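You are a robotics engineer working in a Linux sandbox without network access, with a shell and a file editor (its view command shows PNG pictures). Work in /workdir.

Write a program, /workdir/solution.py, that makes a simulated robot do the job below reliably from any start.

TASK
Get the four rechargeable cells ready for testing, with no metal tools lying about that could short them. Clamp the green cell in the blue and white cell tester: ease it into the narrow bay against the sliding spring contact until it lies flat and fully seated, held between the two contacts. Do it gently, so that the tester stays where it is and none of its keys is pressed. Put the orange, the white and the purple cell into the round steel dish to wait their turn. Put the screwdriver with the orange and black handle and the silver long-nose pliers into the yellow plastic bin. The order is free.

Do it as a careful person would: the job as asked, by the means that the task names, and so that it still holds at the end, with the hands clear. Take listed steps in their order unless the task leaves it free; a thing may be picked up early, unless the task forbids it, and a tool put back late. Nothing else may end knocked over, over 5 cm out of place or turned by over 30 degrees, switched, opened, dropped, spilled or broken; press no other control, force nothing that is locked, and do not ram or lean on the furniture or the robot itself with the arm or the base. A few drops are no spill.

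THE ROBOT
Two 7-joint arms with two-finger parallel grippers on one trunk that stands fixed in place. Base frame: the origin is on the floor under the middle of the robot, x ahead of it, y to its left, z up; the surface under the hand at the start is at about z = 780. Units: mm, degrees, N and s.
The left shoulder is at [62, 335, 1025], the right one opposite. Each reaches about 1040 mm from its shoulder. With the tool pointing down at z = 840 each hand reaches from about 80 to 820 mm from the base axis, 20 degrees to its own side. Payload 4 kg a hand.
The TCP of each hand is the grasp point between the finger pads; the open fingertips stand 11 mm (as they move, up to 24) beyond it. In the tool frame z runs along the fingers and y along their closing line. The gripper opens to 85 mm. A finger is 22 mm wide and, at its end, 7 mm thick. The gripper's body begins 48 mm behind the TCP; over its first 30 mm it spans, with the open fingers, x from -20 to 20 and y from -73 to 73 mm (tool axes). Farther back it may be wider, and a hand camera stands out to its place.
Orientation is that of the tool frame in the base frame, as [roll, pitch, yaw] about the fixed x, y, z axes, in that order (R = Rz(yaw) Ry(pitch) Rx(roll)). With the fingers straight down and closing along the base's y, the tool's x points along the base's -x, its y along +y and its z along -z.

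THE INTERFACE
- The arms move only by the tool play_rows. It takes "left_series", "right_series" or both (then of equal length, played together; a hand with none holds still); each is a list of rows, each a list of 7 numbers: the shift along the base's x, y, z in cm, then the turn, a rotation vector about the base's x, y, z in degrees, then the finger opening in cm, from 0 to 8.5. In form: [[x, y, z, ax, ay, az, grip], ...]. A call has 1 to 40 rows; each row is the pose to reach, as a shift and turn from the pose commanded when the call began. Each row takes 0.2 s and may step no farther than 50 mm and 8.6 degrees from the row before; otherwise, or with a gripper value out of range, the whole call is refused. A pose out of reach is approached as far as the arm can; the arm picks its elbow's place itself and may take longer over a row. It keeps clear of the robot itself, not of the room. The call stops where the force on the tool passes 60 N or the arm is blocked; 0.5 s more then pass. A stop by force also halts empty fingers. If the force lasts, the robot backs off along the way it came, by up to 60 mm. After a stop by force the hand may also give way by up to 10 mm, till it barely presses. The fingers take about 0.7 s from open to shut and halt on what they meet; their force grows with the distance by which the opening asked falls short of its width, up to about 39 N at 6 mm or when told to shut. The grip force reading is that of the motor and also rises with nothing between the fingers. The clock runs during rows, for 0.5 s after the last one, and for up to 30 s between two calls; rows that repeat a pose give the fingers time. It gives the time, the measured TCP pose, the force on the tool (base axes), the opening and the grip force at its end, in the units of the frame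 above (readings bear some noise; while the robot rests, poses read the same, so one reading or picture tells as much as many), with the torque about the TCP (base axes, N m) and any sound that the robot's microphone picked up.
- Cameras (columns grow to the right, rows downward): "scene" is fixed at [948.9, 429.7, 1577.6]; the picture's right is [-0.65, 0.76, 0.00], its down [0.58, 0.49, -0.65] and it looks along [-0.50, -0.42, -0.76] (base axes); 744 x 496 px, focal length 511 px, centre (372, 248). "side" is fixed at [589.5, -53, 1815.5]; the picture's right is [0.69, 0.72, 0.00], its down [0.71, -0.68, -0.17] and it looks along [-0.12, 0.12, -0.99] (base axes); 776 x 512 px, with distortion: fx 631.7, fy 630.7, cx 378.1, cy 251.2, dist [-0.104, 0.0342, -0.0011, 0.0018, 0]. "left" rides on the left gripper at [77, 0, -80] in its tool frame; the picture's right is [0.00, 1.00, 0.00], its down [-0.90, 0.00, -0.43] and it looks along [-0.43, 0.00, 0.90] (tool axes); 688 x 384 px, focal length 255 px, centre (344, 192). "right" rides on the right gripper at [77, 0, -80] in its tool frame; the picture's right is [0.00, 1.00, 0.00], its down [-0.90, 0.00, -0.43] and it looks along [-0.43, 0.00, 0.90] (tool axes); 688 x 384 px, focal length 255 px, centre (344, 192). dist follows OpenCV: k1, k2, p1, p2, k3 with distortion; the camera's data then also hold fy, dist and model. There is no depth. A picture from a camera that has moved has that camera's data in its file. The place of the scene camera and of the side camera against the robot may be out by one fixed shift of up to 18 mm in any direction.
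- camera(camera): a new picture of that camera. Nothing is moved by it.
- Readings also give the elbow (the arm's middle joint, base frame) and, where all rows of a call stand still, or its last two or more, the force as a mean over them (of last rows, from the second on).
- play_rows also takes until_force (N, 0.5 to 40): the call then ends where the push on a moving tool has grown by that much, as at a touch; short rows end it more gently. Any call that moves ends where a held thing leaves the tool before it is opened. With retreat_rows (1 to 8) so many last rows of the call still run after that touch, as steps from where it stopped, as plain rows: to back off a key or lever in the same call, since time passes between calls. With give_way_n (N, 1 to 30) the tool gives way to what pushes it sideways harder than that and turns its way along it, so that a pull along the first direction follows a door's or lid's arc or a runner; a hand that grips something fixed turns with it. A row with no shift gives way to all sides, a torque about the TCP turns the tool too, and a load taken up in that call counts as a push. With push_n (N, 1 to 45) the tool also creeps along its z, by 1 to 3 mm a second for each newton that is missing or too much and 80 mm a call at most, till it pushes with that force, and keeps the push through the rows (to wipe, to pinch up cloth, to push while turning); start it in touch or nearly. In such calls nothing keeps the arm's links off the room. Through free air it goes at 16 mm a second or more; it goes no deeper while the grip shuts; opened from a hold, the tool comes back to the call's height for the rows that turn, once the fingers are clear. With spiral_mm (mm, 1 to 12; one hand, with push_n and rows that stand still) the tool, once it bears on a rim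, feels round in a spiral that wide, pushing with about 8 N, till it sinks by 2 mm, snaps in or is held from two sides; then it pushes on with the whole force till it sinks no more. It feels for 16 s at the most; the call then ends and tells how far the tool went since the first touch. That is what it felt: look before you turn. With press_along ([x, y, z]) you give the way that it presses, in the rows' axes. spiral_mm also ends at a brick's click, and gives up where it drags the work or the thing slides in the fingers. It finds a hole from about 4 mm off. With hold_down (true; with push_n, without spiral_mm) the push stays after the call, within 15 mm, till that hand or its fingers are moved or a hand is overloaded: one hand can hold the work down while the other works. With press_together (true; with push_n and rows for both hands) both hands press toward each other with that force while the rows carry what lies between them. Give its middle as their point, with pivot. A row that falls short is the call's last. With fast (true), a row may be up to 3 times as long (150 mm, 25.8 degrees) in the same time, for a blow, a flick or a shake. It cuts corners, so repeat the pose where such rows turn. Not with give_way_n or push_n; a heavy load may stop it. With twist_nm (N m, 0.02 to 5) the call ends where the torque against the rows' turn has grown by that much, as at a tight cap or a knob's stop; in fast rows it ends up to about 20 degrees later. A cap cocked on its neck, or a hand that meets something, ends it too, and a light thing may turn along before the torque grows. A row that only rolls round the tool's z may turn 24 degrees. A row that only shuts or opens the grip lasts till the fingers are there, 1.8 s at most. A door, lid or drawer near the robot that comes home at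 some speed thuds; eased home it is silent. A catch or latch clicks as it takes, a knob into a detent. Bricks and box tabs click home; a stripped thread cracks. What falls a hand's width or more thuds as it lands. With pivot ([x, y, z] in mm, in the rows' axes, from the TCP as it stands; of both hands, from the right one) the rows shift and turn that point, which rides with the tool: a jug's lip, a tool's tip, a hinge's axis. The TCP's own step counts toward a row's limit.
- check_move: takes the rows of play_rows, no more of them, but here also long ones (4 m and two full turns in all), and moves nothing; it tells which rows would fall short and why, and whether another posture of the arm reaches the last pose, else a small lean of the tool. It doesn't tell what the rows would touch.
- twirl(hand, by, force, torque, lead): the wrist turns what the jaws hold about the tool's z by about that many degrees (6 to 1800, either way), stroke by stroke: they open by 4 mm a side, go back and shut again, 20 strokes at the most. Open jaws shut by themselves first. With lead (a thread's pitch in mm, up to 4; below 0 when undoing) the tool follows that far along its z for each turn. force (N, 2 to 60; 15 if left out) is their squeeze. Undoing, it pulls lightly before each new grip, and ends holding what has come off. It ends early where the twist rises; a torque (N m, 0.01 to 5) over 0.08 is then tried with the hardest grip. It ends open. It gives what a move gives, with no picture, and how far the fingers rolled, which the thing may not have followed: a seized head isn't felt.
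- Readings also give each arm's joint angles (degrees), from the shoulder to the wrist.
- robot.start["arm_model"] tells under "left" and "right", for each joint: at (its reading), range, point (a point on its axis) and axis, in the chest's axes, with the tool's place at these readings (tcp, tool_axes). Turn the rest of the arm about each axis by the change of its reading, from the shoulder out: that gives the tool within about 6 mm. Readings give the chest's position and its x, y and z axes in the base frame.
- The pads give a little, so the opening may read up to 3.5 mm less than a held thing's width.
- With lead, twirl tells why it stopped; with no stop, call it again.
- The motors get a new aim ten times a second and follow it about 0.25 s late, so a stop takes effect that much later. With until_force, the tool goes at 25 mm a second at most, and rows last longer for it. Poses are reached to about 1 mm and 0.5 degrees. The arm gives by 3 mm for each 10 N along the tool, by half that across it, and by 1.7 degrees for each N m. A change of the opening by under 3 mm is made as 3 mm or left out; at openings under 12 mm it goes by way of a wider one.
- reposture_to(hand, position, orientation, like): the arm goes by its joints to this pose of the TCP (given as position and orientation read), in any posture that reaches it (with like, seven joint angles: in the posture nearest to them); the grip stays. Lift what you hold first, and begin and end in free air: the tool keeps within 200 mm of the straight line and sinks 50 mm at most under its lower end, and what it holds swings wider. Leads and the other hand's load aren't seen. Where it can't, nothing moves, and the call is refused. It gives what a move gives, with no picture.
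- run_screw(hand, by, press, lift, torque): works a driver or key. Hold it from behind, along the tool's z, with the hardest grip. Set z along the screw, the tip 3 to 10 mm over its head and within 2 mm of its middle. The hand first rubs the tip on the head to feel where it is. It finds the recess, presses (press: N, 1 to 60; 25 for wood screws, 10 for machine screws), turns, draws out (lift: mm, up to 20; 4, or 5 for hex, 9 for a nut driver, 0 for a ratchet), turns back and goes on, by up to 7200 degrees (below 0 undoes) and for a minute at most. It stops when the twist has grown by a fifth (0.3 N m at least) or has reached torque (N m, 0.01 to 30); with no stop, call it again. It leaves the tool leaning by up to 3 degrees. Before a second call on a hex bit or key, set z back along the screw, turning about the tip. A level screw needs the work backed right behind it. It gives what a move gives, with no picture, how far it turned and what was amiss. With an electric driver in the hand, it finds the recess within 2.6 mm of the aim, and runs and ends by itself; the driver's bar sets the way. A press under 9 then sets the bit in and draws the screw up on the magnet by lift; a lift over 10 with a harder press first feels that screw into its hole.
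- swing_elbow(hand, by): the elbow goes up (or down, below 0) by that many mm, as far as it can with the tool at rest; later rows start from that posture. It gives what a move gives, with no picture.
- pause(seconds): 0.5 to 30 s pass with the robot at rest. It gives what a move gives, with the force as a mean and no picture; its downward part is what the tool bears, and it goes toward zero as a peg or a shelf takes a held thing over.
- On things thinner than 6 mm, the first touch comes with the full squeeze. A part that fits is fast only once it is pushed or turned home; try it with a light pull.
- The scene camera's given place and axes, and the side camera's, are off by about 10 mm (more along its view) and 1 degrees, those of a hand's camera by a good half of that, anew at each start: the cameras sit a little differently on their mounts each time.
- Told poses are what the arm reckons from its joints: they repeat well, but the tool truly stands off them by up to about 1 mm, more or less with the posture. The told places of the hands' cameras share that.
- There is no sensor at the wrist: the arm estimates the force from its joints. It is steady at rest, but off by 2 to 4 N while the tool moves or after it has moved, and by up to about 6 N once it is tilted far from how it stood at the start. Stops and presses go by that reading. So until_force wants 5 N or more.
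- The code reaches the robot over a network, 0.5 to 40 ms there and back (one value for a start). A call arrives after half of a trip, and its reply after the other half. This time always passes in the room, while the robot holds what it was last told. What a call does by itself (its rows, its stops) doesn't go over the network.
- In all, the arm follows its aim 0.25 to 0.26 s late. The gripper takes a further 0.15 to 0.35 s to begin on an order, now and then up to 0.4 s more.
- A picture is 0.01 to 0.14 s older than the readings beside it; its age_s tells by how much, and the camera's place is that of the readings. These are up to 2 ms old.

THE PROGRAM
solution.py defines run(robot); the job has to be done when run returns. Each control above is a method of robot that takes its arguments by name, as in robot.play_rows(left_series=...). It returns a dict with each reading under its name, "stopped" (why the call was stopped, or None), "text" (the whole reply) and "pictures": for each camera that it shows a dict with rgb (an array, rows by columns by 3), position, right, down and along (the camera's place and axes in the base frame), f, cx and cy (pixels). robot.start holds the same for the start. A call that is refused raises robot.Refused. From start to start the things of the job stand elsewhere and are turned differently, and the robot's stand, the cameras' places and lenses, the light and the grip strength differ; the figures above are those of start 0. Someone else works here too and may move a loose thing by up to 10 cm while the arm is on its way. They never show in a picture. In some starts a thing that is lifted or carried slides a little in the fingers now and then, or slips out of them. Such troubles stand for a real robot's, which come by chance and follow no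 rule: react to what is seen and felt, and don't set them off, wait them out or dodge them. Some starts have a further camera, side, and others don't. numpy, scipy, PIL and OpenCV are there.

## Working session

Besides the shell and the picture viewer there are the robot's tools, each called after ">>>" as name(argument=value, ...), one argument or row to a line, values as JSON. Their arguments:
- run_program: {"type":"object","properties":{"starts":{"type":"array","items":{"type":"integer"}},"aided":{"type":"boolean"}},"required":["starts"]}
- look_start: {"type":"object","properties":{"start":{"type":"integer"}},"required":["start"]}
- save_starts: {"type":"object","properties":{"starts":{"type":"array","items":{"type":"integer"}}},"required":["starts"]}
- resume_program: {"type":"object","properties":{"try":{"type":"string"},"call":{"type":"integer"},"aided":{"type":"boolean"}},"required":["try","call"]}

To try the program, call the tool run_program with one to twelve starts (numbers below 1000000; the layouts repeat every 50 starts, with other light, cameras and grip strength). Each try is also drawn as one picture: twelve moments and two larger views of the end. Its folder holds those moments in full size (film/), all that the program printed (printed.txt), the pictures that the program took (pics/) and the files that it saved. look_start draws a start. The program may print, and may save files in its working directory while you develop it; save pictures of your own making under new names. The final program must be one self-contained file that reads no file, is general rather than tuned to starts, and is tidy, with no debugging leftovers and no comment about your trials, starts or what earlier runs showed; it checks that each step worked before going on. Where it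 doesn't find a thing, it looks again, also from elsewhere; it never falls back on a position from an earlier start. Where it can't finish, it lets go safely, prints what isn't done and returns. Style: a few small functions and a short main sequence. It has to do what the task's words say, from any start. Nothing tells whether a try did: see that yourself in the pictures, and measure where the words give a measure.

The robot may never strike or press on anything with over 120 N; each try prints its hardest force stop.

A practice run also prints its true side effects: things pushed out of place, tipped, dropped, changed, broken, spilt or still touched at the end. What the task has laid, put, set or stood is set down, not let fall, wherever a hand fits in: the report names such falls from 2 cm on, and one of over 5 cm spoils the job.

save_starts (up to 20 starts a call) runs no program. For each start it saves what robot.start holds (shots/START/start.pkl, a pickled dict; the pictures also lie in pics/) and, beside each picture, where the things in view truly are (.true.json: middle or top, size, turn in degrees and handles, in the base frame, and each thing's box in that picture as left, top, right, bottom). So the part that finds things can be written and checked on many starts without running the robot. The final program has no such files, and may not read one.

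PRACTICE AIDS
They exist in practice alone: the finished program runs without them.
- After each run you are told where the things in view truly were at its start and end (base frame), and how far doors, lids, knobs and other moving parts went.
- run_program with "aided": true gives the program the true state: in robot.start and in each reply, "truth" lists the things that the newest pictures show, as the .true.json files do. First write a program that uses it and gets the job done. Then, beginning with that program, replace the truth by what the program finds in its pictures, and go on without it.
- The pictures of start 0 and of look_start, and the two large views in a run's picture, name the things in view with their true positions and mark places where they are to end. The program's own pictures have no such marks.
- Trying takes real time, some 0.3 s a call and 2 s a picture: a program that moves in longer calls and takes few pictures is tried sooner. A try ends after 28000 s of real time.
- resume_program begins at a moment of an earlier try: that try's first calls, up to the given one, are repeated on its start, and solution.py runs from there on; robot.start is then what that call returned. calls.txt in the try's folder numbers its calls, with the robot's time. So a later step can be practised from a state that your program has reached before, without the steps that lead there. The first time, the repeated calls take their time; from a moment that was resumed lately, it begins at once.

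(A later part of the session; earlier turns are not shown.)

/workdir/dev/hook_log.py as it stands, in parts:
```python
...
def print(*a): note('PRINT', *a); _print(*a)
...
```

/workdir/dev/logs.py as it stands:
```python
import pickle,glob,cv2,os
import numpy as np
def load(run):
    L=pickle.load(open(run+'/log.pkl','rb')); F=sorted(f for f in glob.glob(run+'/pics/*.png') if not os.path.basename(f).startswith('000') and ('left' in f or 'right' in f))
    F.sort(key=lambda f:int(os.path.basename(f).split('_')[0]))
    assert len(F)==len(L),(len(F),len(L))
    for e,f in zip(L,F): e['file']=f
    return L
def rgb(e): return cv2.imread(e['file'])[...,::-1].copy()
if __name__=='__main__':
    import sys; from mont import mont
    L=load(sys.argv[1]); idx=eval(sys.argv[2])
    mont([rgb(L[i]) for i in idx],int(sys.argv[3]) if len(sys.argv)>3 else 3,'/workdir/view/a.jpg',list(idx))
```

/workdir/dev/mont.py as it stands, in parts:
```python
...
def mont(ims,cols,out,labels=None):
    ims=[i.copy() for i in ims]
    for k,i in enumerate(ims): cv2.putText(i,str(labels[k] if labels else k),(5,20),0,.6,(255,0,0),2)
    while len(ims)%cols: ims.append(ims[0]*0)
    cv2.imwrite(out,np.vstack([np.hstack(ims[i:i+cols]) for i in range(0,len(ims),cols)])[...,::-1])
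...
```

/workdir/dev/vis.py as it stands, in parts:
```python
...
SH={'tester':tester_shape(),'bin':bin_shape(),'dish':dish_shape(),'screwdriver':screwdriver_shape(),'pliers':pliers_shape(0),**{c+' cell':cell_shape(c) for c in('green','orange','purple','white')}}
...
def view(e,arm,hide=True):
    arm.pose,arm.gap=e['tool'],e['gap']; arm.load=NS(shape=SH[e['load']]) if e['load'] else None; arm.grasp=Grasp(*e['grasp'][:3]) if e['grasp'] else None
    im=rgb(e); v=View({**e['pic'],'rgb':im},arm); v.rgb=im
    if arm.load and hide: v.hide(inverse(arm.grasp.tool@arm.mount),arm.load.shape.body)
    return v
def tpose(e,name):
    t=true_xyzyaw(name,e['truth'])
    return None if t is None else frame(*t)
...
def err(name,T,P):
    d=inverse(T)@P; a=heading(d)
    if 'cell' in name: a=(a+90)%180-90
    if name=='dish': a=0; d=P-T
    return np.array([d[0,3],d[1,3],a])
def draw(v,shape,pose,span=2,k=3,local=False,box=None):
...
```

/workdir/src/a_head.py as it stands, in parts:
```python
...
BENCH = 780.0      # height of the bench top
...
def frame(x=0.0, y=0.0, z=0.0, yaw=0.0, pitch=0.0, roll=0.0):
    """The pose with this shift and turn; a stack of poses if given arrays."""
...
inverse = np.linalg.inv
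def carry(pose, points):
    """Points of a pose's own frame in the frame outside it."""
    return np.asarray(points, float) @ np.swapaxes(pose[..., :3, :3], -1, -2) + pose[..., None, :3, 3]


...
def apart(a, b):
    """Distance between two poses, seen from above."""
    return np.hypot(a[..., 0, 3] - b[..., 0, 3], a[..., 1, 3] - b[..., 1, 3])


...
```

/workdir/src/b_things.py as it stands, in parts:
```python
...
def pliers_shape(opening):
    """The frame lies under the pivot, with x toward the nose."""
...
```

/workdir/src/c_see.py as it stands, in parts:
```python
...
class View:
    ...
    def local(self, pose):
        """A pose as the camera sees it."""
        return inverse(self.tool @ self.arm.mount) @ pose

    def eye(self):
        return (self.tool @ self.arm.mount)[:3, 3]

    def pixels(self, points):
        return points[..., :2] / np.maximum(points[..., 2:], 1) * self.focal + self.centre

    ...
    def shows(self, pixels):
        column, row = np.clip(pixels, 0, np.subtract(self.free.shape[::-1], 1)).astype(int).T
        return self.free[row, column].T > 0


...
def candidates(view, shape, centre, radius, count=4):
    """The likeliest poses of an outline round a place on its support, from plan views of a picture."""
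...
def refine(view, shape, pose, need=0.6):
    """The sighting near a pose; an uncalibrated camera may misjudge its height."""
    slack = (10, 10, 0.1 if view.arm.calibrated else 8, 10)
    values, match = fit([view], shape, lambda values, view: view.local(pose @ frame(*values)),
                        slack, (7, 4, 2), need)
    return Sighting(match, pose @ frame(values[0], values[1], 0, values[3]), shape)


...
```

```bash
cd /workdir; f=runs/021_start24/log.txt; a=$(grep -n "JOB pliers" $f | head -1 | cut -d: -f1); b=$(grep -n "JOB white" $f | head -1 | cut -d: -f1); sed -n "${a},${b}p" $f | grep -v "SPOT \(bin\|dish\|tester\|.* cell\)" | sed 's/transfer\///g; s/ F \[/ [/' | cut -c1-175
```

```text
JOB pliers
    GRASP left 5.4 [-7.5  0.  24.8] [  0.  12. 180.] 17
    PLACE left 11.3 [-62.7 -12.2   3.5] -150.0
    GRASP right -17.7 [-89.2 -32.1  25.4] [  -5.   32. -172.] 7
    PLACE right -0.81 [ 47.  -30.6   3.5] -40.0
   138.9 right travel/park/swing/follow [ 249.5 -450.  1150.1] gap 85.3 [ 1.8 -2.4 -1. ] j7 4.8  
   143.1 left pick_up/travel/swing/follow [792.4 247.3 990.1] gap 85.3 [ 0.3 -0.9  0.8] j7 -6.7  
   145.2 left pick_up/set_grip/move/follow [792.4 247.6 990.1] gap 32.8 [-0.8 -1.9 -0.1] j7 -6.2  
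LOOK 16 pick_up/confirm/look
    SPOT pliers 0.87 [836.2 243.8 780. ] 3.6 err [ 0.6 -0.9  0.5] -1.8  
   151.4 left pick_up/lower/move/follow [828.7 243.6 854.3] gap 32.8 [-2.7  0.3  1.1] j7 -6.2  
LOOK 17 pick_up/confirm/look
    SPOT pliers 0.68 [834.5 244.8 780. ] 2.5 err [-0.9  0.1  0.5] -2.9  
   153.3 left pick_up/move/follow [826.9 243.9 845.3] gap 32.8 [-1.1 -1.6  1.5] j7 -4.0  
   155.4 left pick_up/lower/move/follow [826.9 244.3 805.4] gap 32.8 [-1.5  0.5  0.6] j7 -3.1  
   157.3 left pick_up/set_grip/move/follow [827.3 243.4 806.3] gap 15.9 [-0.6 -2.1  3.7] j7 -3.1  
   158.6 left pick_up/lift/move/follow [826.9 245.2 849.8] gap 15.9 [-0.3 -2.  -1.6] j7 -4.2  
   160.2 left pick_up/lift/move/follow [803.1 131.2 874.1] gap 15.9 [-0.5 -1.7 -0.4] j7 -14.5  
   161.4 left lift/rise/move/follow [796.4 133.2 904.9] gap 15.9 [-0.5 -0.9 -0.6] j7 -14.4  
   162.5 left lift/rise/move/follow [769.8 142.1 988.5] gap 15.9 [ 0.5 -1.6 -3. ] j7 -13.5  
LOOK 18 pick_up/lift/look
    FIT gauge [ 4.2 -0.2  1.1] 0.26
    PLACE left 11.3 [-62.7 -12.2   3.5] -150.0
   167.7 left approach/travel/swing/follow [401.6 243.3 990.4] gap 15.9 [ 0.1 -0.7 -0.1] j7 -65.2  
LOOK 19 put_away/approach/confirm/look
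    FIT gauge [ 4.4 -0.1  1.1] 0.16
   170.8 left approach/lower/move/follow [403.2 244.  942.9] gap 15.9 [-0.9 -0.4 -0.1] j7 -70.2  
LOOK 20 put_away/approach/confirm/look
    FIT gauge [ 4.8 -0.   1.2] 0.15
   175.9 left put_away/lower/move/follow [402.9 243.9 838.2] gap 0.0 [-0.9  0.6  1. ] j7 -88.6 stopped in row 12 (left hand): the held thing left the tool; the commanded pose 
PRINT pliers: the hand met something
    PLACE left 10.8 [-47.  -12.3   3.5] -150.0
   177.3 left swing/rise/move/follow [402.2 243.5 868.3] gap 0.0 [-0.9 -0.6  0.5] j7 -82.7  
   178.6 left swing/rise/move/follow [402.5 243.3 989.9] gap 0.0 [-0.9 -1.4  1.7] j7 -65.2  
   179.4 left approach/travel/swing/follow [387.3 243.  989.5] gap 0.0 [-0.5 -0.1  0.7] j7 -65.6  
   180.8 left check_hold/set_grip/move/follow [387.4 242.8 989.5] gap 0.0 [-0.4  0.1  0.5] j7 -65.6  
   182.5 left release/set_grip/move/follow [387.4 242.8 989.6] gap 24.9 [-0.6  0.2  0.6] j7 -65.6  
PRINT pliers: it has slipped from the fingers
    GRASP left 4.9 [-57.   22.6  23.8] [  0.  -0. 158.] 7
    PLACE left 11.7 [-54.9  30.6   3.5] 170.0
    GRASP right -17.7 [-89.2 -32.1  25.4] [  -5.   32. -172.] 7
    PLACE right -0.81 [ 47.  -30.6   3.5] -40.0
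   190.8 left pick_up/travel/swing/follow [728.5 269.7 989.5] gap 24.9 [-0.1  1.4  0.4] j7 15.3  
   192.1 left pick_up/set_grip/move/follow [728.5 269.7 989.5] gap 22.0 [-0.2  1.3  0.3] j7 15.3  
LOOK 21 pick_up/confirm/look
    SPOT pliers 0.00   
PRINT pliers: the pliers is not where it was
   199.8 left overlook/travel/swing/follow [345.1 119.7 996.5] gap 22.0 [-1.2 -0.6 -0.1] j7 -91.1  
LOOK 22 survey/scan/overlook/look
   203.7 left overlook/travel/swing/follow [681.1  71.7 995.5] gap 22.0 [-2.   0.9  0.5] j7 -61.7  
LOOK 23 survey/scan/overlook/look
   207.9 left travel/park/swing/follow [ 249.9  449.6 1149.9] gap 22.0 [0.4 0.8 1.6] j7 4.8  
   212.6 right overlook/travel/swing/follow [ 383.6 -125.4  990.3] gap 85.3 [ 2.3 -2.3  0.5] j7 82.6  
   213.9 right travel/lower/move/follow [ 383.8 -125.5  970.8] gap 85.3 [ 1.  -1.3  0.8] j7 83.0  
LOOK 24 survey/scan/overlook/look
   214.7 right swing/rise/move/follow [ 383.  -125.6  990.5] gap 85.3 [ 1.5 -0.7 -0.6] j7 82.6  
   217.2 right overlook/travel/swing/follow [ 627.1 -137.   989.5] gap 85.3 [-1.2 -0.1  0.3] j7 76.1  
   218.5 right travel/lower/move/follow [ 626.7 -137.4  970.4] gap 85.3 [-0.3  0.   2.9] j7 76.8  
LOOK 25 survey/scan/overlook/look
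    SPOT pliers 0.80 [409.2 248.6 783.5] 33.5 err [-2.1 -0.7  0. ] -0.9  
JOB screwdriver
    GRASP left 8.0 [ 0.   0.  28.5] [-0. -0.  0.] 32
    PLACE left 6.3 [-54.9 -18.4   3.5] 30.0
    GRASP right 8.0 [ 0.   0.  28.5] [-0. -0.  0.] 32
    PLACE right 6.3 [-54.9 -18.4   3.5] 30.0
   231.5 right swing/rise/move/follow [ 626.8 -137.4  990.1] gap 85.3 [ 0.3 -0.4  0.3] j7 76.0  
   235.8 right travel/park/swing/follow [ 249.9 -450.4 1150. ] gap 85.3 [ 1.1 -0.7 -0.5] j7 4.5  
   239.7 left pick_up/travel/swing/follow [569.   71.6 989.8] gap 22.0 [-0.2 -0.9  1.2] j7 -15.0  
   241.4 left pick_up/set_grip/move/follow [569.2  71.7 990.1] gap 48.1 [ 0.2 -0.2  1.1] j7 -15.0  
LOOK 26 pick_up/confirm/look
    SPOT screwdriver 0.83 [569.1  72.  780. ] 173.5 err [0.6 0.  0. ] -0.5  
   247.5 left pick_up/lower/move/follow [569.3  72.  858.5] gap 48.1 [-1.4 -1.5  1.2] j7 -14.3  
LOOK 27 pick_up/confirm/look
    SPOT screwdriver 0.77 [570.9  72.3 780. ] 173.5 err [-1.2 -0.5  0. ] -0.5  
   248.9 left pick_up/move/follow [571.1  72.7 848.7] gap 48.1 [ 0.  -2.5  1.6] j7 -14.1  
   251.0 left pick_up/lower/move/follow [570.   72.3 808. ] gap 48.1 [0.5 1.7 0. ] j7 -13.8  
   252.7 left pick_up/set_grip/move/follow [571.1  72.4 808.8] gap 33.6 [-1.6 -0.2  1. ] j7 -13.9  
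   254.0 left pick_up/lift/move/follow [571.   72.5 854.4] gap 33.6 [-0.8  0.   1.6] j7 -14.5  
   254.9 left pick_up/lift/move/follow [570.6  71.4 878.6] gap 33.6 [ 0.4 -0.2 -0.6] j7 -14.9  
   256.1 left lift/rise/move/follow [571.2  71.1 908.5] gap 0.0 [ 0.1 -0.2  1. ] j7 -15.2 stopped in row 3 (left hand): the held thing left the tool; the commanded pose is now
   257.2 left lift/rise/move/follow [570.9  71.5 990.3] gap 0.0 [-2.  -0.9 -0.7] j7 -16.0  
   258.5 left check_hold/set_grip/move/follow [571.   71.6 990.2] gap 0.0 [-1.3 -1.   0.6] j7 -16.0  
   260.4 left release/set_grip/move/follow [571.   71.6 990.2] gap 40.0 [-1.3 -0.9  0.5] j7 -16.0  
PRINT screwdriver: it has slipped from the fingers
    GRASP left 7.2 [-2.1  0.  28.4] [-0. -9. -0.] 32
    PLACE left 5.9 [-54.9 -12.2   3.5] 20.0
    GRASP right 7.2 [-2.1  0.  28.4] [-0. -9. -0.] 32
    PLACE right 5.9 [-54.9 -12.2   3.5] 20.0
   265.1 left pick_up/travel/swing/follow [573.6  72.7 989.6] gap 40.0 [ 0.1 -2.2  3.2] j7 -15.3  
   266.8 left pick_up/set_grip/move/follow [572.6  72.4 989.5] gap 48.1 [-0.6 -1.   2.6] j7 -15.3  
LOOK 28 pick_up/confirm/look
    SPOT screwdriver 0.81 [567.9  47.2 780. ] 166.8 err [ 0.3 -0.2 -1. ] -3.2 JUMP 25 
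PRINT screwdriver: the screwdriver has moved
    GRASP left 8.0 [ 0.   0.  28.5] [-0. -0.  0.] 32
    PLACE left 6.3 [-54.9 -18.4   3.5] 30.0
    GRASP right 8.0 [ 0.   0.  28.5] [-0. -0.  0.] 32
    PLACE right 6.3 [-54.9 -18.4   3.5] 30.0
   271.8 left pick_up/travel/swing/follow [567.9  47.2 990.2] gap 48.1 [-0.7  0.4 -1.4] j7 -9.1  
   273.1 left pick_up/set_grip/move/follow [567.8  47.1 990.3] gap 48.1 [-0.8  0.1  0.2] j7 -8.7  
LOOK 29 pick_up/confirm/look
    SPOT screwdriver 0.80 [567.3  47.7 780. ] 167.1 err [ 1.  -0.6 -1. ] -2.9  
   279.3 left pick_up/lower/move/follow [567.1  47.8 858.2] gap 48.1 [-1.1  0.8  0.9] j7 -7.6  
LOOK 30 pick_up/confirm/look
    SPOT screwdriver 0.70 [568.9  48.5 780. ] 167.5 err [-0.5 -1.7 -1. ] -2.5  
   281.5 left pick_up/move/follow [568.8  48.7 848.4] gap 48.1 [0.3 0.1 1.7] j7 -7.8  
   283.8 left pick_up/lower/move/follow [568.7  49.2 808.3] gap 48.1 [ 1.  -1.3  0.3] j7 -7.2  
   285.5 left pick_up/set_grip/move/follow [568.7  48.6 808.8] gap 33.9 [-0.2  1.2  0.2] j7 -7.4  
   286.8 left pick_up/lift/move/follow [569.   48.8 853.1] gap 33.9 [-0.2 -0.5 -0.4] j7 -8.1  
   287.7 left pick_up/lift/move/follow [568.8  49.  878.5] gap 33.9 [ 0.7 -1.2 -0.2] j7 -8.5  
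   288.8 left lift/rise/move/follow [568.9  48.5 908.9] gap 33.9 [0.2 0.7 0.9] j7 -8.4  
   289.9 left lift/rise/move/follow [569.   49.3 990.4] gap 33.9 [ 0.4 -1.9 -1. ] j7 -9.7  
LOOK 31 pick_up/lift/look
    FIT gauge [-1.   0.5  2.6] 0.55
    PLACE left 6.3 [-54.9 -18.4   3.5] 30.0
   293.9 left approach/travel/swing/follow [403.  251.1 990.4] gap 33.6 [-0.3 -0.8 -0.1] j7 -59.7  
LOOK 32 put_away/approach/confirm/look
    FIT gauge [-0.9  0.5  2.5] 0.55
    SPOT pliers 0.75 [408.9 249.1 783.5] 33.5 err [-2.1 -0.1  0. ] -0.9  
   296.5 left approach/lower/move/follow [401.6 250.6 944.7] gap 33.6 [-1.6 -1.4 -0.7] j7 -61.7  
LOOK 33 put_away/approach/confirm/look
    FIT gauge [-1.   0.5  2.3] 0.56
    SPOT pliers 0.69 [408.2 248.8 783.5] 33.5 err [-2.9 -0.   0. ] -0.9  
   303.9 left put_away/lower/move/follow [401.7 251.5 819.8] gap 33.6 [-0.1 -0.6  2.5] j7 -68.0 stopped in row 14 (left hand): the force on the tool changed by as much as was 
   305.6 left release/set_grip/move/follow [402.8 251.4 819.7] gap 40.9 [-1.2  0.3  2.1] j7 -67.9  
   306.7 left put_away/rise/move/follow [401.6 250.8 849.7] gap 40.3 [0.9 1.3 0.9] j7 -66.2  
   308.1 left put_away/rise/move/follow [401.9 251.2 990.5] gap 40.3 [-0.6 -0.3  0.1] j7 -58.9  
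   310.1 left put_away/set_grip/move/follow [401.9 251.  990.5] gap 85.3 [-0.1 -0.2 -0.2] j7 -58.9  
LOOK 34 put_away/look
    SPOT screwdriver 0.00   
   318.6 left overlook/travel/swing/follow [ 385.8  204.  1025.8] gap 85.3 [1.2 0.1 0.5] j7 83.8  
LOOK 35 survey/scan/overlook/look
   322.6 left overlook/travel/swing/follow [ 706.5  162.2 1025.7] gap 85.3 [-0.4 -1.4  0.3] j7 72.7  
LOOK 36 survey/scan/overlook/look
   326.8 left travel/park/swing/follow [ 250.2  449.9 1150.4] gap 85.3 [0.2 0.5 1.3] j7 5.1  
   332.3 right overlook/travel/swing/follow [ 315.   -53.7 1000.5] gap 85.3 [ 0.3 -1.   0.1] j7 -91.5  
LOOK 37 survey/scan/overlook/look
   334.9 right overlook/travel/swing/follow [ 582.   -49.5 1000.7] gap 85.3 [-1.4  0.5 -0.4] j7 -71.4  
LOOK 38 survey/scan/overlook/look
    SPOT screwdriver 0.72 [398.7 258.5 783.5] -145.2 err [-1.8 -3.9 -4.5] -0.2  
JOB white cell
```

```bash
cd /workdir; python3 dev/logs.py runs/021_start24 "[17,18,19,20,33,34]" 2; python3 - <<'E'
import pickle
L=pickle.load(open('/workdir/runs/021_start24/log.pkl','rb'))
for i in (17,18,19,20,25): print(i,L[i]['truth'].get('long-nose pliers'),L[i]['tool'][:3,3])
E
```

```text
17 {'name': 'long-nose pliers', 'centre': [805.0, 228.0, 783.0], 'size': [60.0, 143.0, 7.0], 'yaw': -97.0, 'tilt': 0, 'foot_top_z': [780.0, 787.0]} [828.7 243.6 854.3]
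18 {'name': 'long-nose pliers', 'centre': [748.0, 128.0, 966.0], 'size': [60.0, 143.0, 7.0], 'yaw': -98.0, 'tilt': 1, 'foot_top_z': [962.0, 970.0]} [769.8 142.1 988.5]
19 {'name': 'long-nose pliers', 'centre': [390.0, 220.0, 968.0], 'size': [60.0, 143.0, 7.0], 'yaw': -68.0, 'tilt': 0, 'foot_top_z': [964.0, 972.0]} [401.6 243.3 990.4]
20 {'name': 'long-nose pliers', 'centre': [391.0, 221.0, 920.0], 'size': [60.0, 143.0, 7.0], 'yaw': -68.0, 'tilt': 1, 'foot_top_z': [916.0, 924.0]} [403.2 244.  942.9]
25 {'name': 'long-nose pliers', 'centre': [392.0, 221.0, 787.0], 'size': [60.0, 143.0, 7.0], 'yaw': -68.0, 'tilt': 0, 'foot_top_z': [784.0, 791.0]} [ 626.7 -137.4  970.4]
```

View /workdir/view/a.jpg

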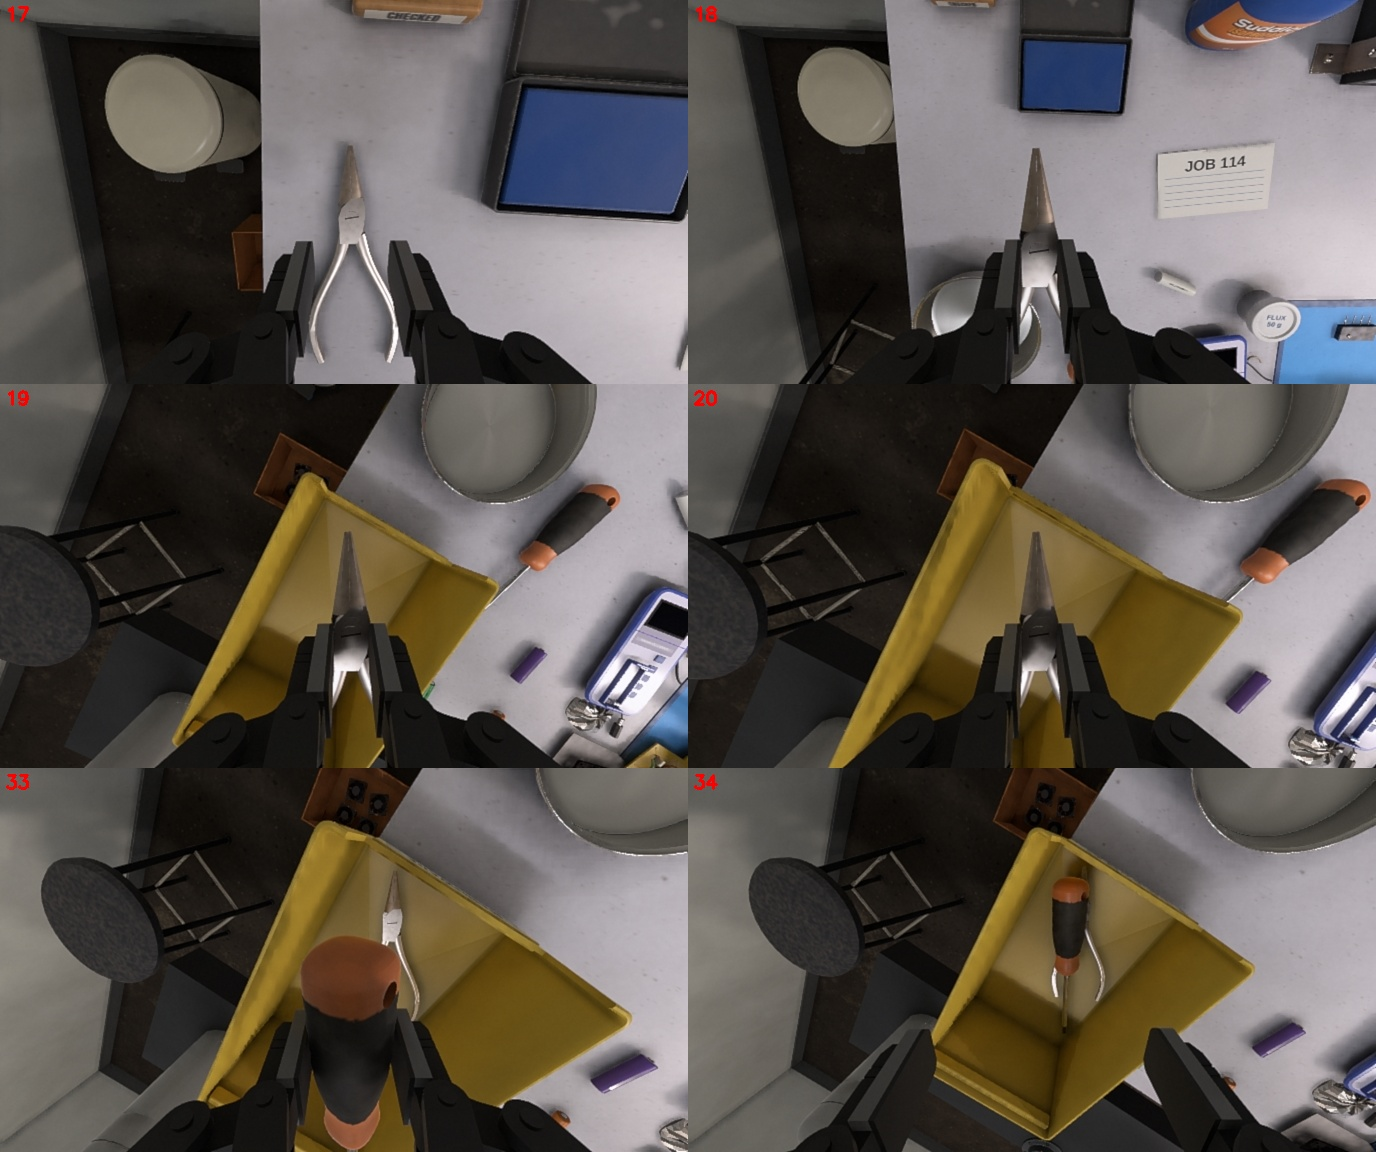

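```bash
cd /workdir/dev; cat > ds.py <<'E'
from vis import *
def entries(pat='01[0126]_*|02[1-9]_*|0[3-9]?_*'):
    old=pickle.load(open('/workdir/dev/mounts.pkl','rb'))
    for run in sorted(r for p in pat.split('|') for r in glob.glob('/workdir/runs/'+p)):
        try: L=load(run)
        except Exception as e: continue
        if 'mount' in L[0]: M={e['side']:e['mount'] for e in L}
        else:
            k=[k for k in old if k.endswith(run.split('/')[-1])]
            if not k: continue
            M=old[k[0]]
        for i,e in enumerate(L):
            if e['side'] in M and e['truth']: yield run.split('/')[-1],i,e,NS(mount=M[e['side']],calibrated=True)
def share(e,arm,name):
    T=tpose(e,name)
    if T is None: return 0
    P=inverse(e['tool']@arm.mount)@T; q=carry(P,np.vstack([l.points for l in SH[name].edges])); px=q[:,:2]/q[:,2:]*e['pic']['f']+(e['pic']['cx'],e['pic']['cy'])
    return np.mean((px>4).all(1)&(px<(684,380)).all(1))
E
cat > p1.py <<'E'
from ds import *
R=[]
for run,i,e,arm in entries():
    T=tpose(e,'pliers')
    if T is None or e['load']=='pliers' or T[2,3]>785 or T[2,3]<770 or share(e,arm,'pliers')<0.9: continue
    if e['truth']['long-nose pliers']['tilt']>5: continue
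    inbin=T[2,3]>782
    if inbin and not ('look' in e['tag'] and ('put_away' in e['tag'] or 'recheck' in e['tag'])): continue
    v=view(e,arm); pts=v.pixels(carry(v.local(T),np.vstack([l.points for l in SH['pliers'].edges])))
    if v.shows(pts).mean()<0.75: continue
    s=refine(v,SH['pliers'],T); R.append((run,i,inbin,s.match,err('pliers',T,s.pose),e['tag'],np.linalg.norm(v.eye()-T[:3,3])))
pickle.dump(R,open('p1.pkl','wb'))
for inbin in (0,1):
    r=[x for x in R if x[2]==inbin]; m=np.array([x[3] for x in r]); print(inbin,len(r),np.percentile(m,[0,5,10,25,50,90]).round(2), np.std([x[4] for x in r],0).round(2))
for x in sorted([x for x in R if not x[2]],key=lambda x:x[3])[:24]: print(x[0],x[1],round(x[3],2),x[4].round(1),x[5],int(x[6]))
E
time python3 p1.py
```

```text
0 255 [0.17 0.49 0.54 0.61 0.71 0.82] [4.14 3.46 1.28]
1 170 [0.   0.06 0.09 0.27 0.49 0.83] [3.82 1.74 2.5 ]
011_start13 7 0.17 [8.4 4.7 9.3] run/run/calibrate/overlook 555
011_start13 13 0.34 [-4.1 -6.1 -2.2] transfer/transfer/pick_up/steady 171
011_start13 12 0.39 [-11.7  -8.3   1. ] transfer/transfer/pick_up/steady 303
012_start4 23 0.44 [5.3 0.7 0.5] survey/scan/overlook/look 302
012_start4 18 0.44 [ 5.2  0.1 -0.4] transfer/pick_up/confirm/look 321
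016_start16 5 0.44 [ 0.5 -0.8  0.5] run/calibrate/overlook/look 576
016_start20 19 0.45 [ 4.8 -1.1  1. ] transfer/pick_up/confirm/look 309
011_start21 19 0.46 [13.4 -5.1 -4.1] transfer/transfer/pick_up/steady 179
012_start4 27 0.46 [ 4.5  0.1 -1.7] transfer/pick_up/confirm/look 172
012_start4 26 0.47 [ 5.3  0.4 -0.2] transfer/pick_up/confirm/look 305
016_start11 70 0.48 [-2.4 -0.4  0.6] transfer/transfer/put_away/look 441
010_start28 19 0.48 [1.  3.1 4.2] transfer/transfer/pick_up/steady 203
011_start21 17 0.49 [6.  2.9 1.7] transfer/transfer/survey/overlook 406
016_start11 41 0.49 [ 5.4 -1.3 -0. ] transfer/pick_up/confirm/look 320
011_start21 18 0.5 [ 6.  -3.   1.4] transfer/transfer/pick_up/steady 307
016_start11 36 0.5 [ 4.7 -1.6  0.4] transfer/pick_up/confirm/look 304
016_start11 25 0.51 [ 5.9 -1.   0.4] transfer/pick_up/confirm/look 309
011_start5 7 0.51 [  0.4 -14.7  -0.4] run/run/calibrate/overlook 584
016_start11 46 0.51 [ 6.  -1.   0.5] transfer/pick_up/confirm/look 303
016_start20 18 0.52 [-3.  -1.6  1.5] transfer/pick_up/confirm/look 323
010_start28 13 0.52 [-9.1 -6.4 -1. ] transfer/transfer/pick_up/steady 177
012_start4 20 0.52 [ 5.3 -0.6  1. ] transfer/pick_up/confirm/look 175
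012_start11 18 0.53 [ 5.7 -1.7  0.6] transfer/pick_up/confirm/look 310
011_start21 7 0.53 [-3.2  6.3 -0.3] run/run/calibrate/overlook 573
real	0m50.905s
user	0m49.884s
sys	0m0.760s
```

```bash
cd /workdir/dev; cat > p2.py <<'E'
from ds import *
R=pickle.load(open('p1.pkl','rb'))
want={(x[0],x[1]):x for x in sorted([x for x in R if not x[2] and x[6]<450],key=lambda x:x[3])[:int(sys.argv[2])][int(sys.argv[1]):]}
out=[];lab=[]
for run,i,e,arm in entries():
    if (run,i) in want:
        v=view(e,arm); T=tpose(e,'pliers'); s=refine(v,SH['pliers'],T); out.append(draw(v,SH['pliers'],s.pose,box=340,k=4)); lab.append(f'{run[:3]}_{run[9:]} {i} {s.match:.2f}')
mont(out,5,'/workdir/view/a.jpg',lab)
E
python3 p2.py 0 20
```

```text
(no output)
```

View /workdir/view/a.jpg

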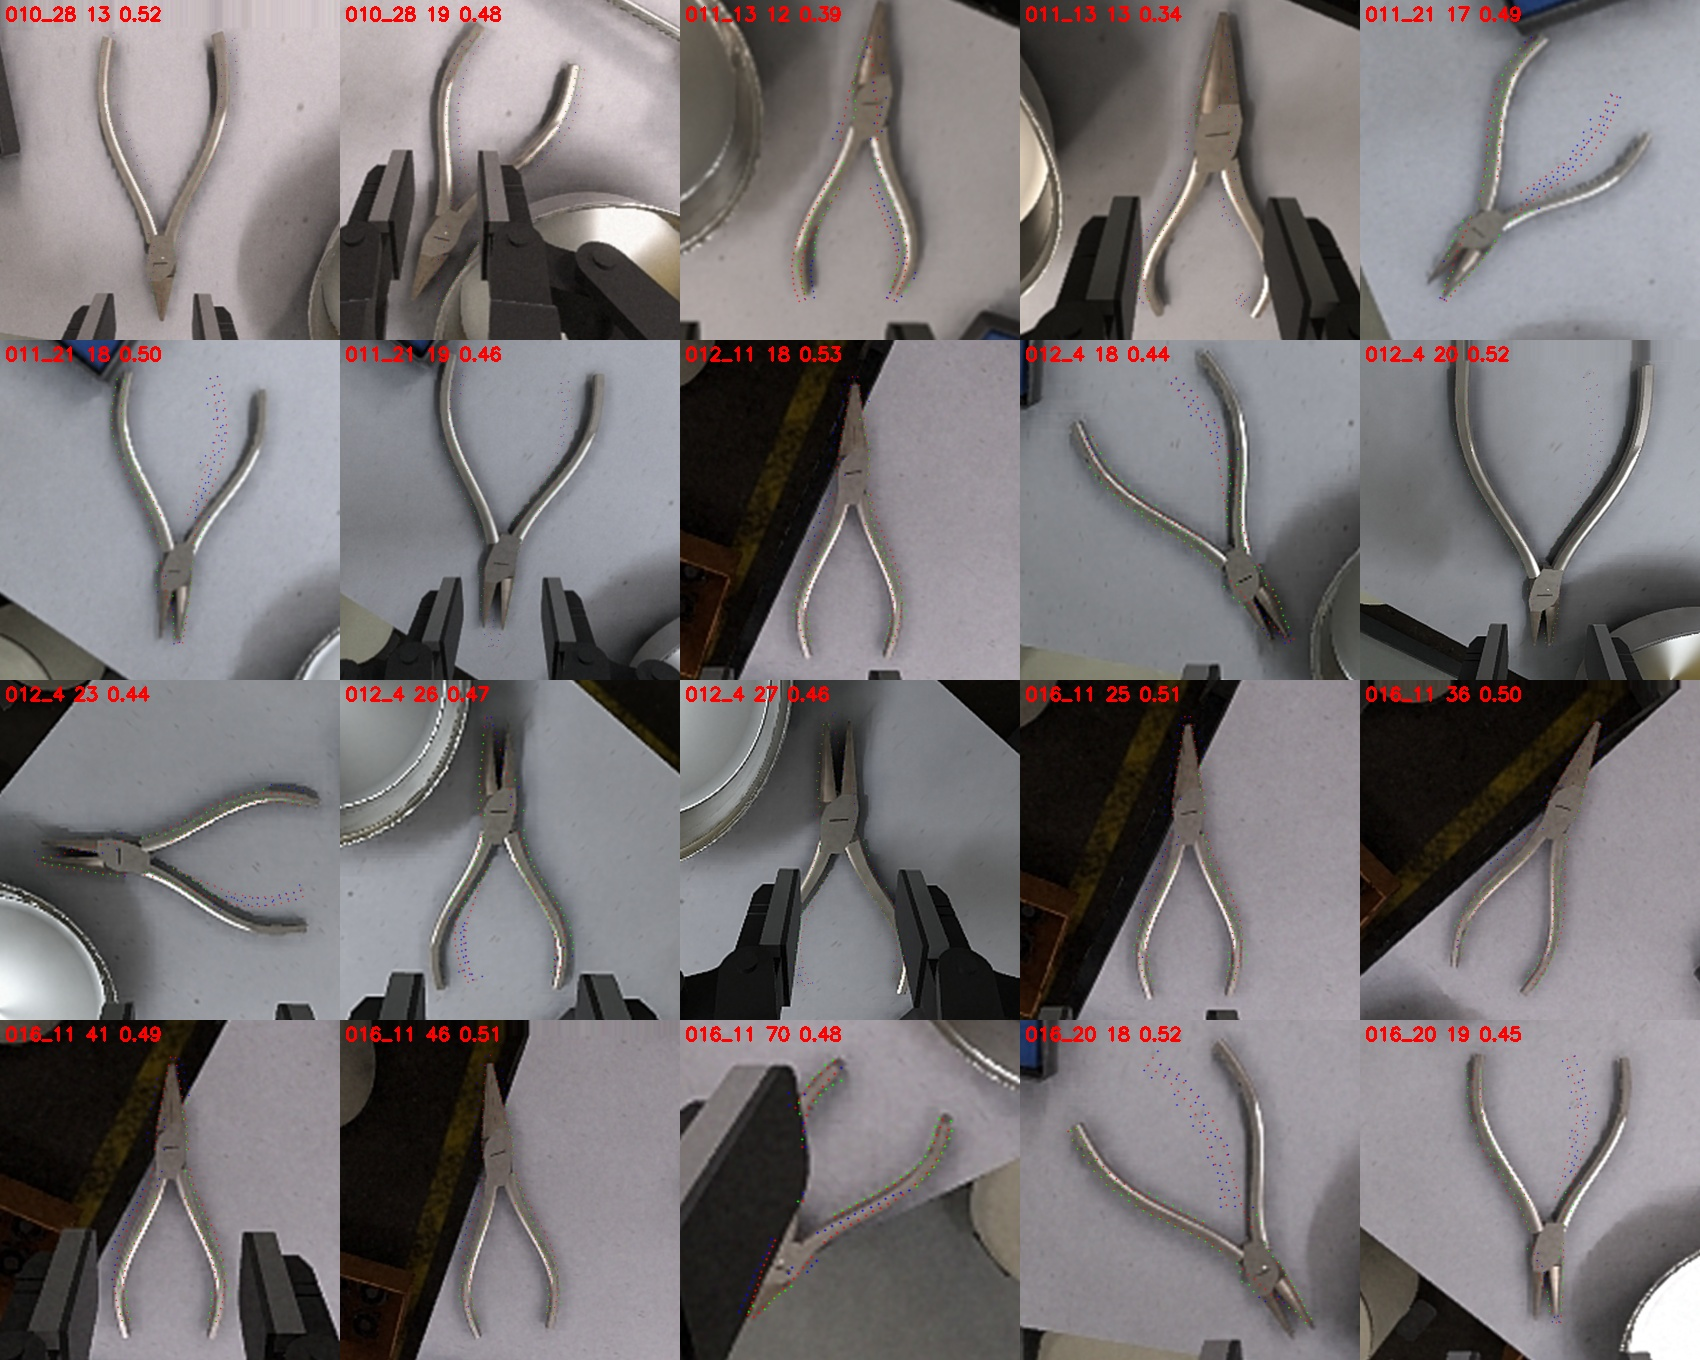

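```bash
cd /workdir/dev; cat > p3.py <<'E'
# build the set: positives with pseudo-true pose/opening, negatives
from ds import *
PS=[pliers_shape(o) for o in range(0,30,7)]
pos=[];neg=[]
for run,i,e,arm in entries():
    T=tpose(e,'pliers'); t=e['truth'].get('long-nose pliers')
    if 'survey' in e['tag'] or 'recheck' in e['tag'] or 'pick_up/confirm' in e['tag']: neg.append((run,i,e,arm))
    if T is None or e['load']=='pliers' or T[2,3]>785 or T[2,3]<770 or share(e,arm,'pliers')<0.9 or t['tilt']>5: continue
    inbin=T[2,3]>782
    if inbin:
        s=e['truth'].get('cross screwdriver')
        if not ('look' in e['tag'] and ('put_away' in e['tag'] or 'recheck' in e['tag'])) or e['load']: continue
    v=view(e,arm); pts=v.pixels(carry(v.local(T),np.vstack([l.points for l in SH['pliers'].edges])))
    if v.shows(pts).mean()<0.75 or np.linalg.norm(v.eye()-T[:3,3])>500: continue
    now=(e['truth'].get('pliers handle') or {}).get('now')
    best=None
    for k in ([int(round(now/7))] if now is not None else range(5)):
        for dy,dx in ((0,0),(-k*3.5,0),(k*3.5,0),(0,6),(0,-6)):
            s=refine(v,PS[k],T@frame(dx,yaw=dy))
            if best is None or s.match>best[0]: best=(s.match,s.pose,k)
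    pos.append((run,i,e,arm,inbin,*best))
pickle.dump((pos,neg),open('p3.pkl','wb'))
for inbin in (0,1):
    m=[p[5] for p in pos if p[4]==inbin]; print(inbin,len(m),np.percentile(m,[0,5,10,25,50,90]).round(2))
print(len(neg))
E
time python3 p3.py
```

```text
0 200 [0.39 0.54 0.6  0.68 0.74 0.82]
1 128 [0.01 0.09 0.13 0.29 0.55 0.85]
714
real	1m48.398s
user	1m47.928s
sys	0m0.600s
```

```bash
cd /workdir/dev; cat > p4.py <<'E'
from ds import *
import vis
PS=[pliers_shape(o) for o in range(0,30,7)]
pos,neg=pickle.load(open('p3.pkl','rb'))
def feats(rgb):
    image = cv2.GaussianBlur(rgb.astype(np.float32), (0, 0), 0.6)
    r, g, b = cv2.split(image); grey = (r + g + b) / 3 + 15; light = np.log(grey)
    warmth = cv2.GaussianBlur(((r + g) / 2 - b) / grey, (0, 0), 0.8)
    around = cv2.medianBlur(np.clip(warmth * 100 + 100, 0, 255).astype(np.uint8), 61) / np.float32(100) - 1
    bg = lambda k: np.log(cv2.medianBlur(np.clip(grey,0,255).astype(np.uint8), k).astype(np.float32))
    return light,warmth,around,bg
def A(l,w,a,bg): return (4*abs(w-a)-l)/0.2
def B(l,w,a,bg): return (4*abs(w-a)+abs(l-bg(31)))/0.2
def C(l,w,a,bg): return (8*abs(w-a)+abs(l-bg(31)))/0.25
def D(l,w,a,bg): return (8*abs(w-a)+0.5*abs(l-bg(31)))/0.2
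def E(l,w,a,bg): return cv2.morphologyEx((4*abs(w-a)+abs(l-bg(31)))/0.2,cv2.MORPH_CLOSE,np.ones((3,3)))
def F(l,w,a,bg): return cv2.morphologyEx((7*abs(w-a)+abs(l-bg(31)))/0.25,cv2.MORPH_CLOSE,np.ones((3,3)))
def G(l,w,a,bg): return (8*abs(w-a)-l)/0.25
MAPS=dict(A=A,B=B,C=C,D=D,E=E,F=F,G=G)
if __name__=='__main__':
    res={k:[] for k in MAPS}; errs={k:[] for k in MAPS}
    sel=[p for p in pos if not p[4]]
    for run,i,e,arm,inbin,m,P,k in sel:
        v=view(e,arm); f=feats(v.rgb)
        for name,fn in MAPS.items():
            v.maps['steel']=(fn(*f).astype(np.float32),v.maps['steel'][1]); s=refine(v,PS[k],P); res[name].append(s.match); errs[name].append(err('pliers',tpose(e,'pliers'),s.pose) if k==0 else [np.nan]*3)
    for name in MAPS: print(name,np.percentile(res[name],[0,2,5,10,25,50,90]).round(2),'mad',(1.48*np.nanmedian(abs(np.array(errs[name])-np.nanmedian(errs[name],0)),0)).round(2),np.nanmedian(errs[name],0).round(1))
    for j in np.argsort(res['A'])[:12]: print(sel[j][:2],[round(res[n][j],2) for n in MAPS])
E
time python3 p4.py
```

```text
A [0.4  0.51 0.54 0.61 0.68 0.74 0.82] mad [2.65 2.24 0.93] [-0.4 -1.6  0.3]
B [0.51 0.58 0.6  0.63 0.7  0.76 0.84] mad [2.09 1.82 0.74] [-0.3 -1.4  0.4]
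C [0.52 0.61 0.64 0.68 0.74 0.79 0.88] mad [1.76 1.54 0.66] [-0.4 -1.4  0.4]
D [0.51 0.61 0.66 0.72 0.76 0.81 0.9 ] mad [1.69 1.41 0.48] [-0.4 -1.4  0.3]
E [0.47 0.56 0.59 0.61 0.68 0.74 0.84] mad [1.95 1.82 0.71] [-0.2 -1.3  0.4]
F [0.5  0.6  0.63 0.65 0.72 0.78 0.87] mad [1.95 1.66 0.63] [-0.3 -1.4  0.4]
G [0.49 0.54 0.61 0.64 0.7  0.75 0.85] mad [2.37 1.7  0.83] [-0.2 -1.6  0.3]
('011_start13', 12) [np.float64(0.4), np.float64(0.72), np.float64(0.78), np.float64(0.79), np.float64(0.69), np.float64(0.75), np.float64(0.75)]
('016_start11', 70) [np.float64(0.48), np.float64(0.71), np.float64(0.75), np.float64(0.75), np.float64(0.7), np.float64(0.74), np.float64(0.54)]
('016_start11', 41) [np.float64(0.49), np.float64(0.63), np.float64(0.68), np.float64(0.69), np.float64(0.56), np.float64(0.61), np.float64(0.49)]
('016_start11', 36) [np.float64(0.5), np.float64(0.7), np.float64(0.75), np.float64(0.77), np.float64(0.61), np.float64(0.65), np.float64(0.68)]
('016_start11', 46) [np.float64(0.51), np.float64(0.61), np.float64(0.69), np.float64(0.69), np.float64(0.59), np.float64(0.62), np.float64(0.51)]
('016_start11', 25) [np.float64(0.52), np.float64(0.72), np.float64(0.77), np.float64(0.81), np.float64(0.69), np.float64(0.71), np.float64(0.51)]
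('016_start11', 30) [np.float64(0.52), np.float64(0.58), np.float64(0.62), np.float64(0.61), np.float64(0.56), np.float64(0.6), np.float64(0.53)]
('012_start11', 18) [np.float64(0.52), np.float64(0.68), np.float64(0.77), np.float64(0.82), np.float64(0.67), np.float64(0.71), np.float64(0.58)]
('016_start11', 18) [np.float64(0.54), np.float64(0.7), np.float64(0.8), np.float64(0.82), np.float64(0.67), np.float64(0.72), np.float64(0.58)]
('010_start28', 19) [np.float64(0.54), np.float64(0.51), np.float64(0.53), np.float64(0.51), np.float64(0.47), np.float64(0.68), np.float64(0.55)]
('011_start13', 13) [np.float64(0.54), np.float64(0.69), np.float64(0.73), np.float64(0.78), np.float64(0.69), np.float64(0.72), np.float64(0.67)]
('021_start25', 17) [np.float64(0.55), np.float64(0.78), np.float64(0.9), np.float64(0.9), np.float64(0.7), np.float64(0.84), np.float64(0.79)]
real	1m4.747s
user	1m4.616s
sys	0m0.300s
```

```bash
cd /workdir/dev; cat > p5.py <<'E'
from p4 import *
def H(l,w,a,bg): return (8*abs(w-a)+0.25*abs(l-bg(31)))/0.2
def I(l,w,a,bg): return (8*abs(w-a)+0.5*abs(l-bg(61)))/0.25
MAPS=dict(A=A,D=D,H=H,I=I)
part=int(sys.argv[1]); rng=np.random.default_rng(0); idx=rng.permutation(len(neg))[:100][part::2]; out=[]
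for j in idx:
    run,i,e,arm=neg[j]; v=view(e,arm); f=feats(v.rgb); T=tpose(e,'pliers'); row={}
    for name,fn in MAPS.items():
        v.maps['steel']=(fn(*f).astype(np.float32),v.maps['steel'][1]); tp=fp=0; fpp=None
        for k in (0,2,4):
            for P in candidates(v,PS[k],np.array([*v.eye()[:2],BENCH]),300,3):
                s=refine(v,PS[k],P)
                if T is not None and apart(s.pose@frame(-30),T@frame(-30))<40: tp=max(tp,s.match)
                elif s.match>fp: fp,fpp=s.match,(k,s.pose)
        row[name]=(tp,fp,fpp)
    out.append((j,row))
pickle.dump(out,open(f'p5_{part}.pkl','wb'))
E
export OMP_NUM_THREADS=1 OPENBLAS_NUM_THREADS=1; time (python3 p5.py 0 & python3 p5.py 1; wait)
python3 - <<'E'
import pickle,numpy as np
o=sum([pickle.load(open(f'/workdir/dev/p5_{k}.pkl','rb')) for k in (0,1)],[])
for n in o[0][1]:
    tp=np.array([r[n][0] for _,r in o]); fp=np.array([r[n][1] for _,r in o])
    print(n,'tp>0.3',(tp>0.3).sum(),np.percentile(tp[tp>0.3],[10,25,50]).round(2),'fp',np.sort(fp)[::-1][:10].round(2),np.median(fp).round(2))
E
```

```text
A tp>0.3 20 [0.53 0.59 0.65] fp [0.56 0.54 0.54 0.52 0.52 0.51 0.51 0.51 0.51 0.5 ] 0.42
D tp>0.3 20 [0.57 0.59 0.76] fp [0.53 0.51 0.5  0.49 0.49 0.49 0.48 0.48 0.48 0.48] 0.4
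H tp>0.3 21 [0.56 0.6  0.75] fp [0.52 0.51 0.49 0.48 0.48 0.48 0.48 0.48 0.48 0.47] 0.4
I tp>0.3 21 [0.58 0.58 0.71] fp [0.55 0.52 0.51 0.5  0.5  0.5  0.5  0.49 0.48 0.48] 0.39
real	3m17.337s
user	6m26.148s
sys	0m0.381s
```

```bash
cd /workdir; for f in runs/01[26]_*/log.txt runs/021_*/log.txt; do echo -n "$(dirname $f | cut -c6-): "; awk '/^LOOK/{tag=$3} /SPOT/ && (tag ~ /put_away\/look/){printf "%s %s | ", $2, ($3=="cell"?$4:$3)} /SPOT/ && (tag ~ /recheck/) && $2!="bin" && $2!="dish"{printf "[%s %s] ", substr($2,1,3), ($3=="cell"?$4:$3)}' $f; echo; done
```

```text
012_start11: screwdriver 0.88 | white 0.85 | purple 0.98 | orange 0.94 | [scr 0.87] [ora 0.98] [pur 0.96] [whi 0.93] [scr 0.86] [ora 0.97] [pur 0.96] [whi 0.92] 
012_start4: pliers 0.93 | screwdriver 0.66 | white 0.82 | purple 0.96 | orange 0.97 | [scr 0.73] [pli 0.62] [ora 0.99] [pur 0.97] [whi 0.98] 
012_start8: pliers 0.76 | screwdriver 0.00 | white 0.94 | purple 0.92 | orange 0.92 | [scr 0.76] [pli 0.66] [ora 0.98] [pur 0.97] [whi 0.93] 
016_start11: screwdriver 0.81 | white 0.92 | purple 0.97 | orange 0.97 | [scr 0.86] [ora 0.98] [pur 0.95] [whi 0.88] pliers 0.00 | [scr 0.82] [ora 0.98] [pur 0.96] [whi 0.89] 
016_start14: pliers 0.76 | screwdriver 0.65 | white 0.96 | purple 0.97 | orange 0.90 | [scr 0.69] [pli 0.56] [ora 0.99] [pur 0.98] [whi 0.80] 
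016_start15: pliers 0.85 | screwdriver 0.81 | white 0.00 | purple 0.95 | orange 0.85 | [scr 0.87] [pli 0.76] [ora 0.98] [pur 0.99] [whi 0.97] 
016_start16: pliers 0.66 | screwdriver 0.88 | white 0.92 | purple 0.97 | orange 0.97 | [scr 0.83] [pli 0.70] [ora 0.98] [pur 0.98] [whi 0.92] 
016_start17: pliers 0.89 | screwdriver 0.78 | white 0.94 | purple 0.95 | orange 0.95 | [scr 0.79] [pli 0.66] [ora 0.97] [pur 0.98] [whi 0.90] 
016_start18: pliers 0.85 | screwdriver 0.82 | white 0.91 | purple 0.94 | orange 0.97 | [scr 0.82] [pli 0.87] [ora 0.98] [pur 0.99] [whi 0.98] 
016_start19: pliers 0.69 | white 0.96 | purple 0.95 | orange 0.93 | [pli 0.75] [ora 0.98] [pur 0.97] [whi 0.97] screwdriver 0.82 | [scr 0.79] [pli 0.78] [ora 0.97] [pur 0.97] [whi 0.97] 
016_start20: pliers 0.84 | screwdriver 0.57 | white 0.96 | purple 0.95 | orange 0.98 | [scr 0.85] [pli 0.66] [ora 0.97] [pur 0.96] [whi 0.97] [scr 0.87] [pli 0.68] [ora 0.97] [pur 0.97] [whi 0.97] 
021_start19: pliers 0.67 | screwdriver 0.71 | white 0.65 | purple 0.90 | orange 0.98 | [scr 0.77] [pli 0.48] [ora 0.97] [pur 0.95] [whi 0.85] 
021_start20: pliers 0.80 | screwdriver 0.62 | white 0.92 | purple 0.97 | orange 0.97 | [scr 0.90] [pli 0.90] [ora 0.97] [pur 0.98] [whi 0.98] 
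021_start21: pliers 0.86 | screwdriver 0.84 | white 0.00 | purple 0.97 | orange 0.98 | [scr 0.86] [pli 0.55] [ora 0.98] [pur 0.97] [whi 0.95] 
021_start22: pliers 0.81 | screwdriver 0.92 | white 0.84 | purple 0.98 | orange 0.97 | [scr 0.89] [pli 0.85] [ora 0.98] [pur 0.98] [whi 0.90] 
021_start23: pliers 0.71 | screwdriver 0.87 | white 0.71 | purple 0.98 | orange 0.96 | [scr 0.89] [pli 0.76] [ora 0.99] [pur 0.99] [whi 0.98] 
021_start24: screwdriver 0.00 | white 0.85 | purple 0.96 | orange 0.97 | [scr 0.79] [pli 0.48] [ora 0.98] [pur 0.97] [whi 0.97] 
021_start25: pliers 0.85 | screwdriver 0.83 | white 0.97 | purple 0.93 | orange 0.92 | [scr 0.81] [pli 0.89] [ora 0.98] [pur 0.97] [whi 0.90] 
021_start26: pliers 0.89 | screwdriver 0.90 | white 0.96 | purple 0.96 | orange 0.96 | [scr 0.85] [pli 0.78] [ora 0.99] [pur 0.99] [whi 0.88] 
```

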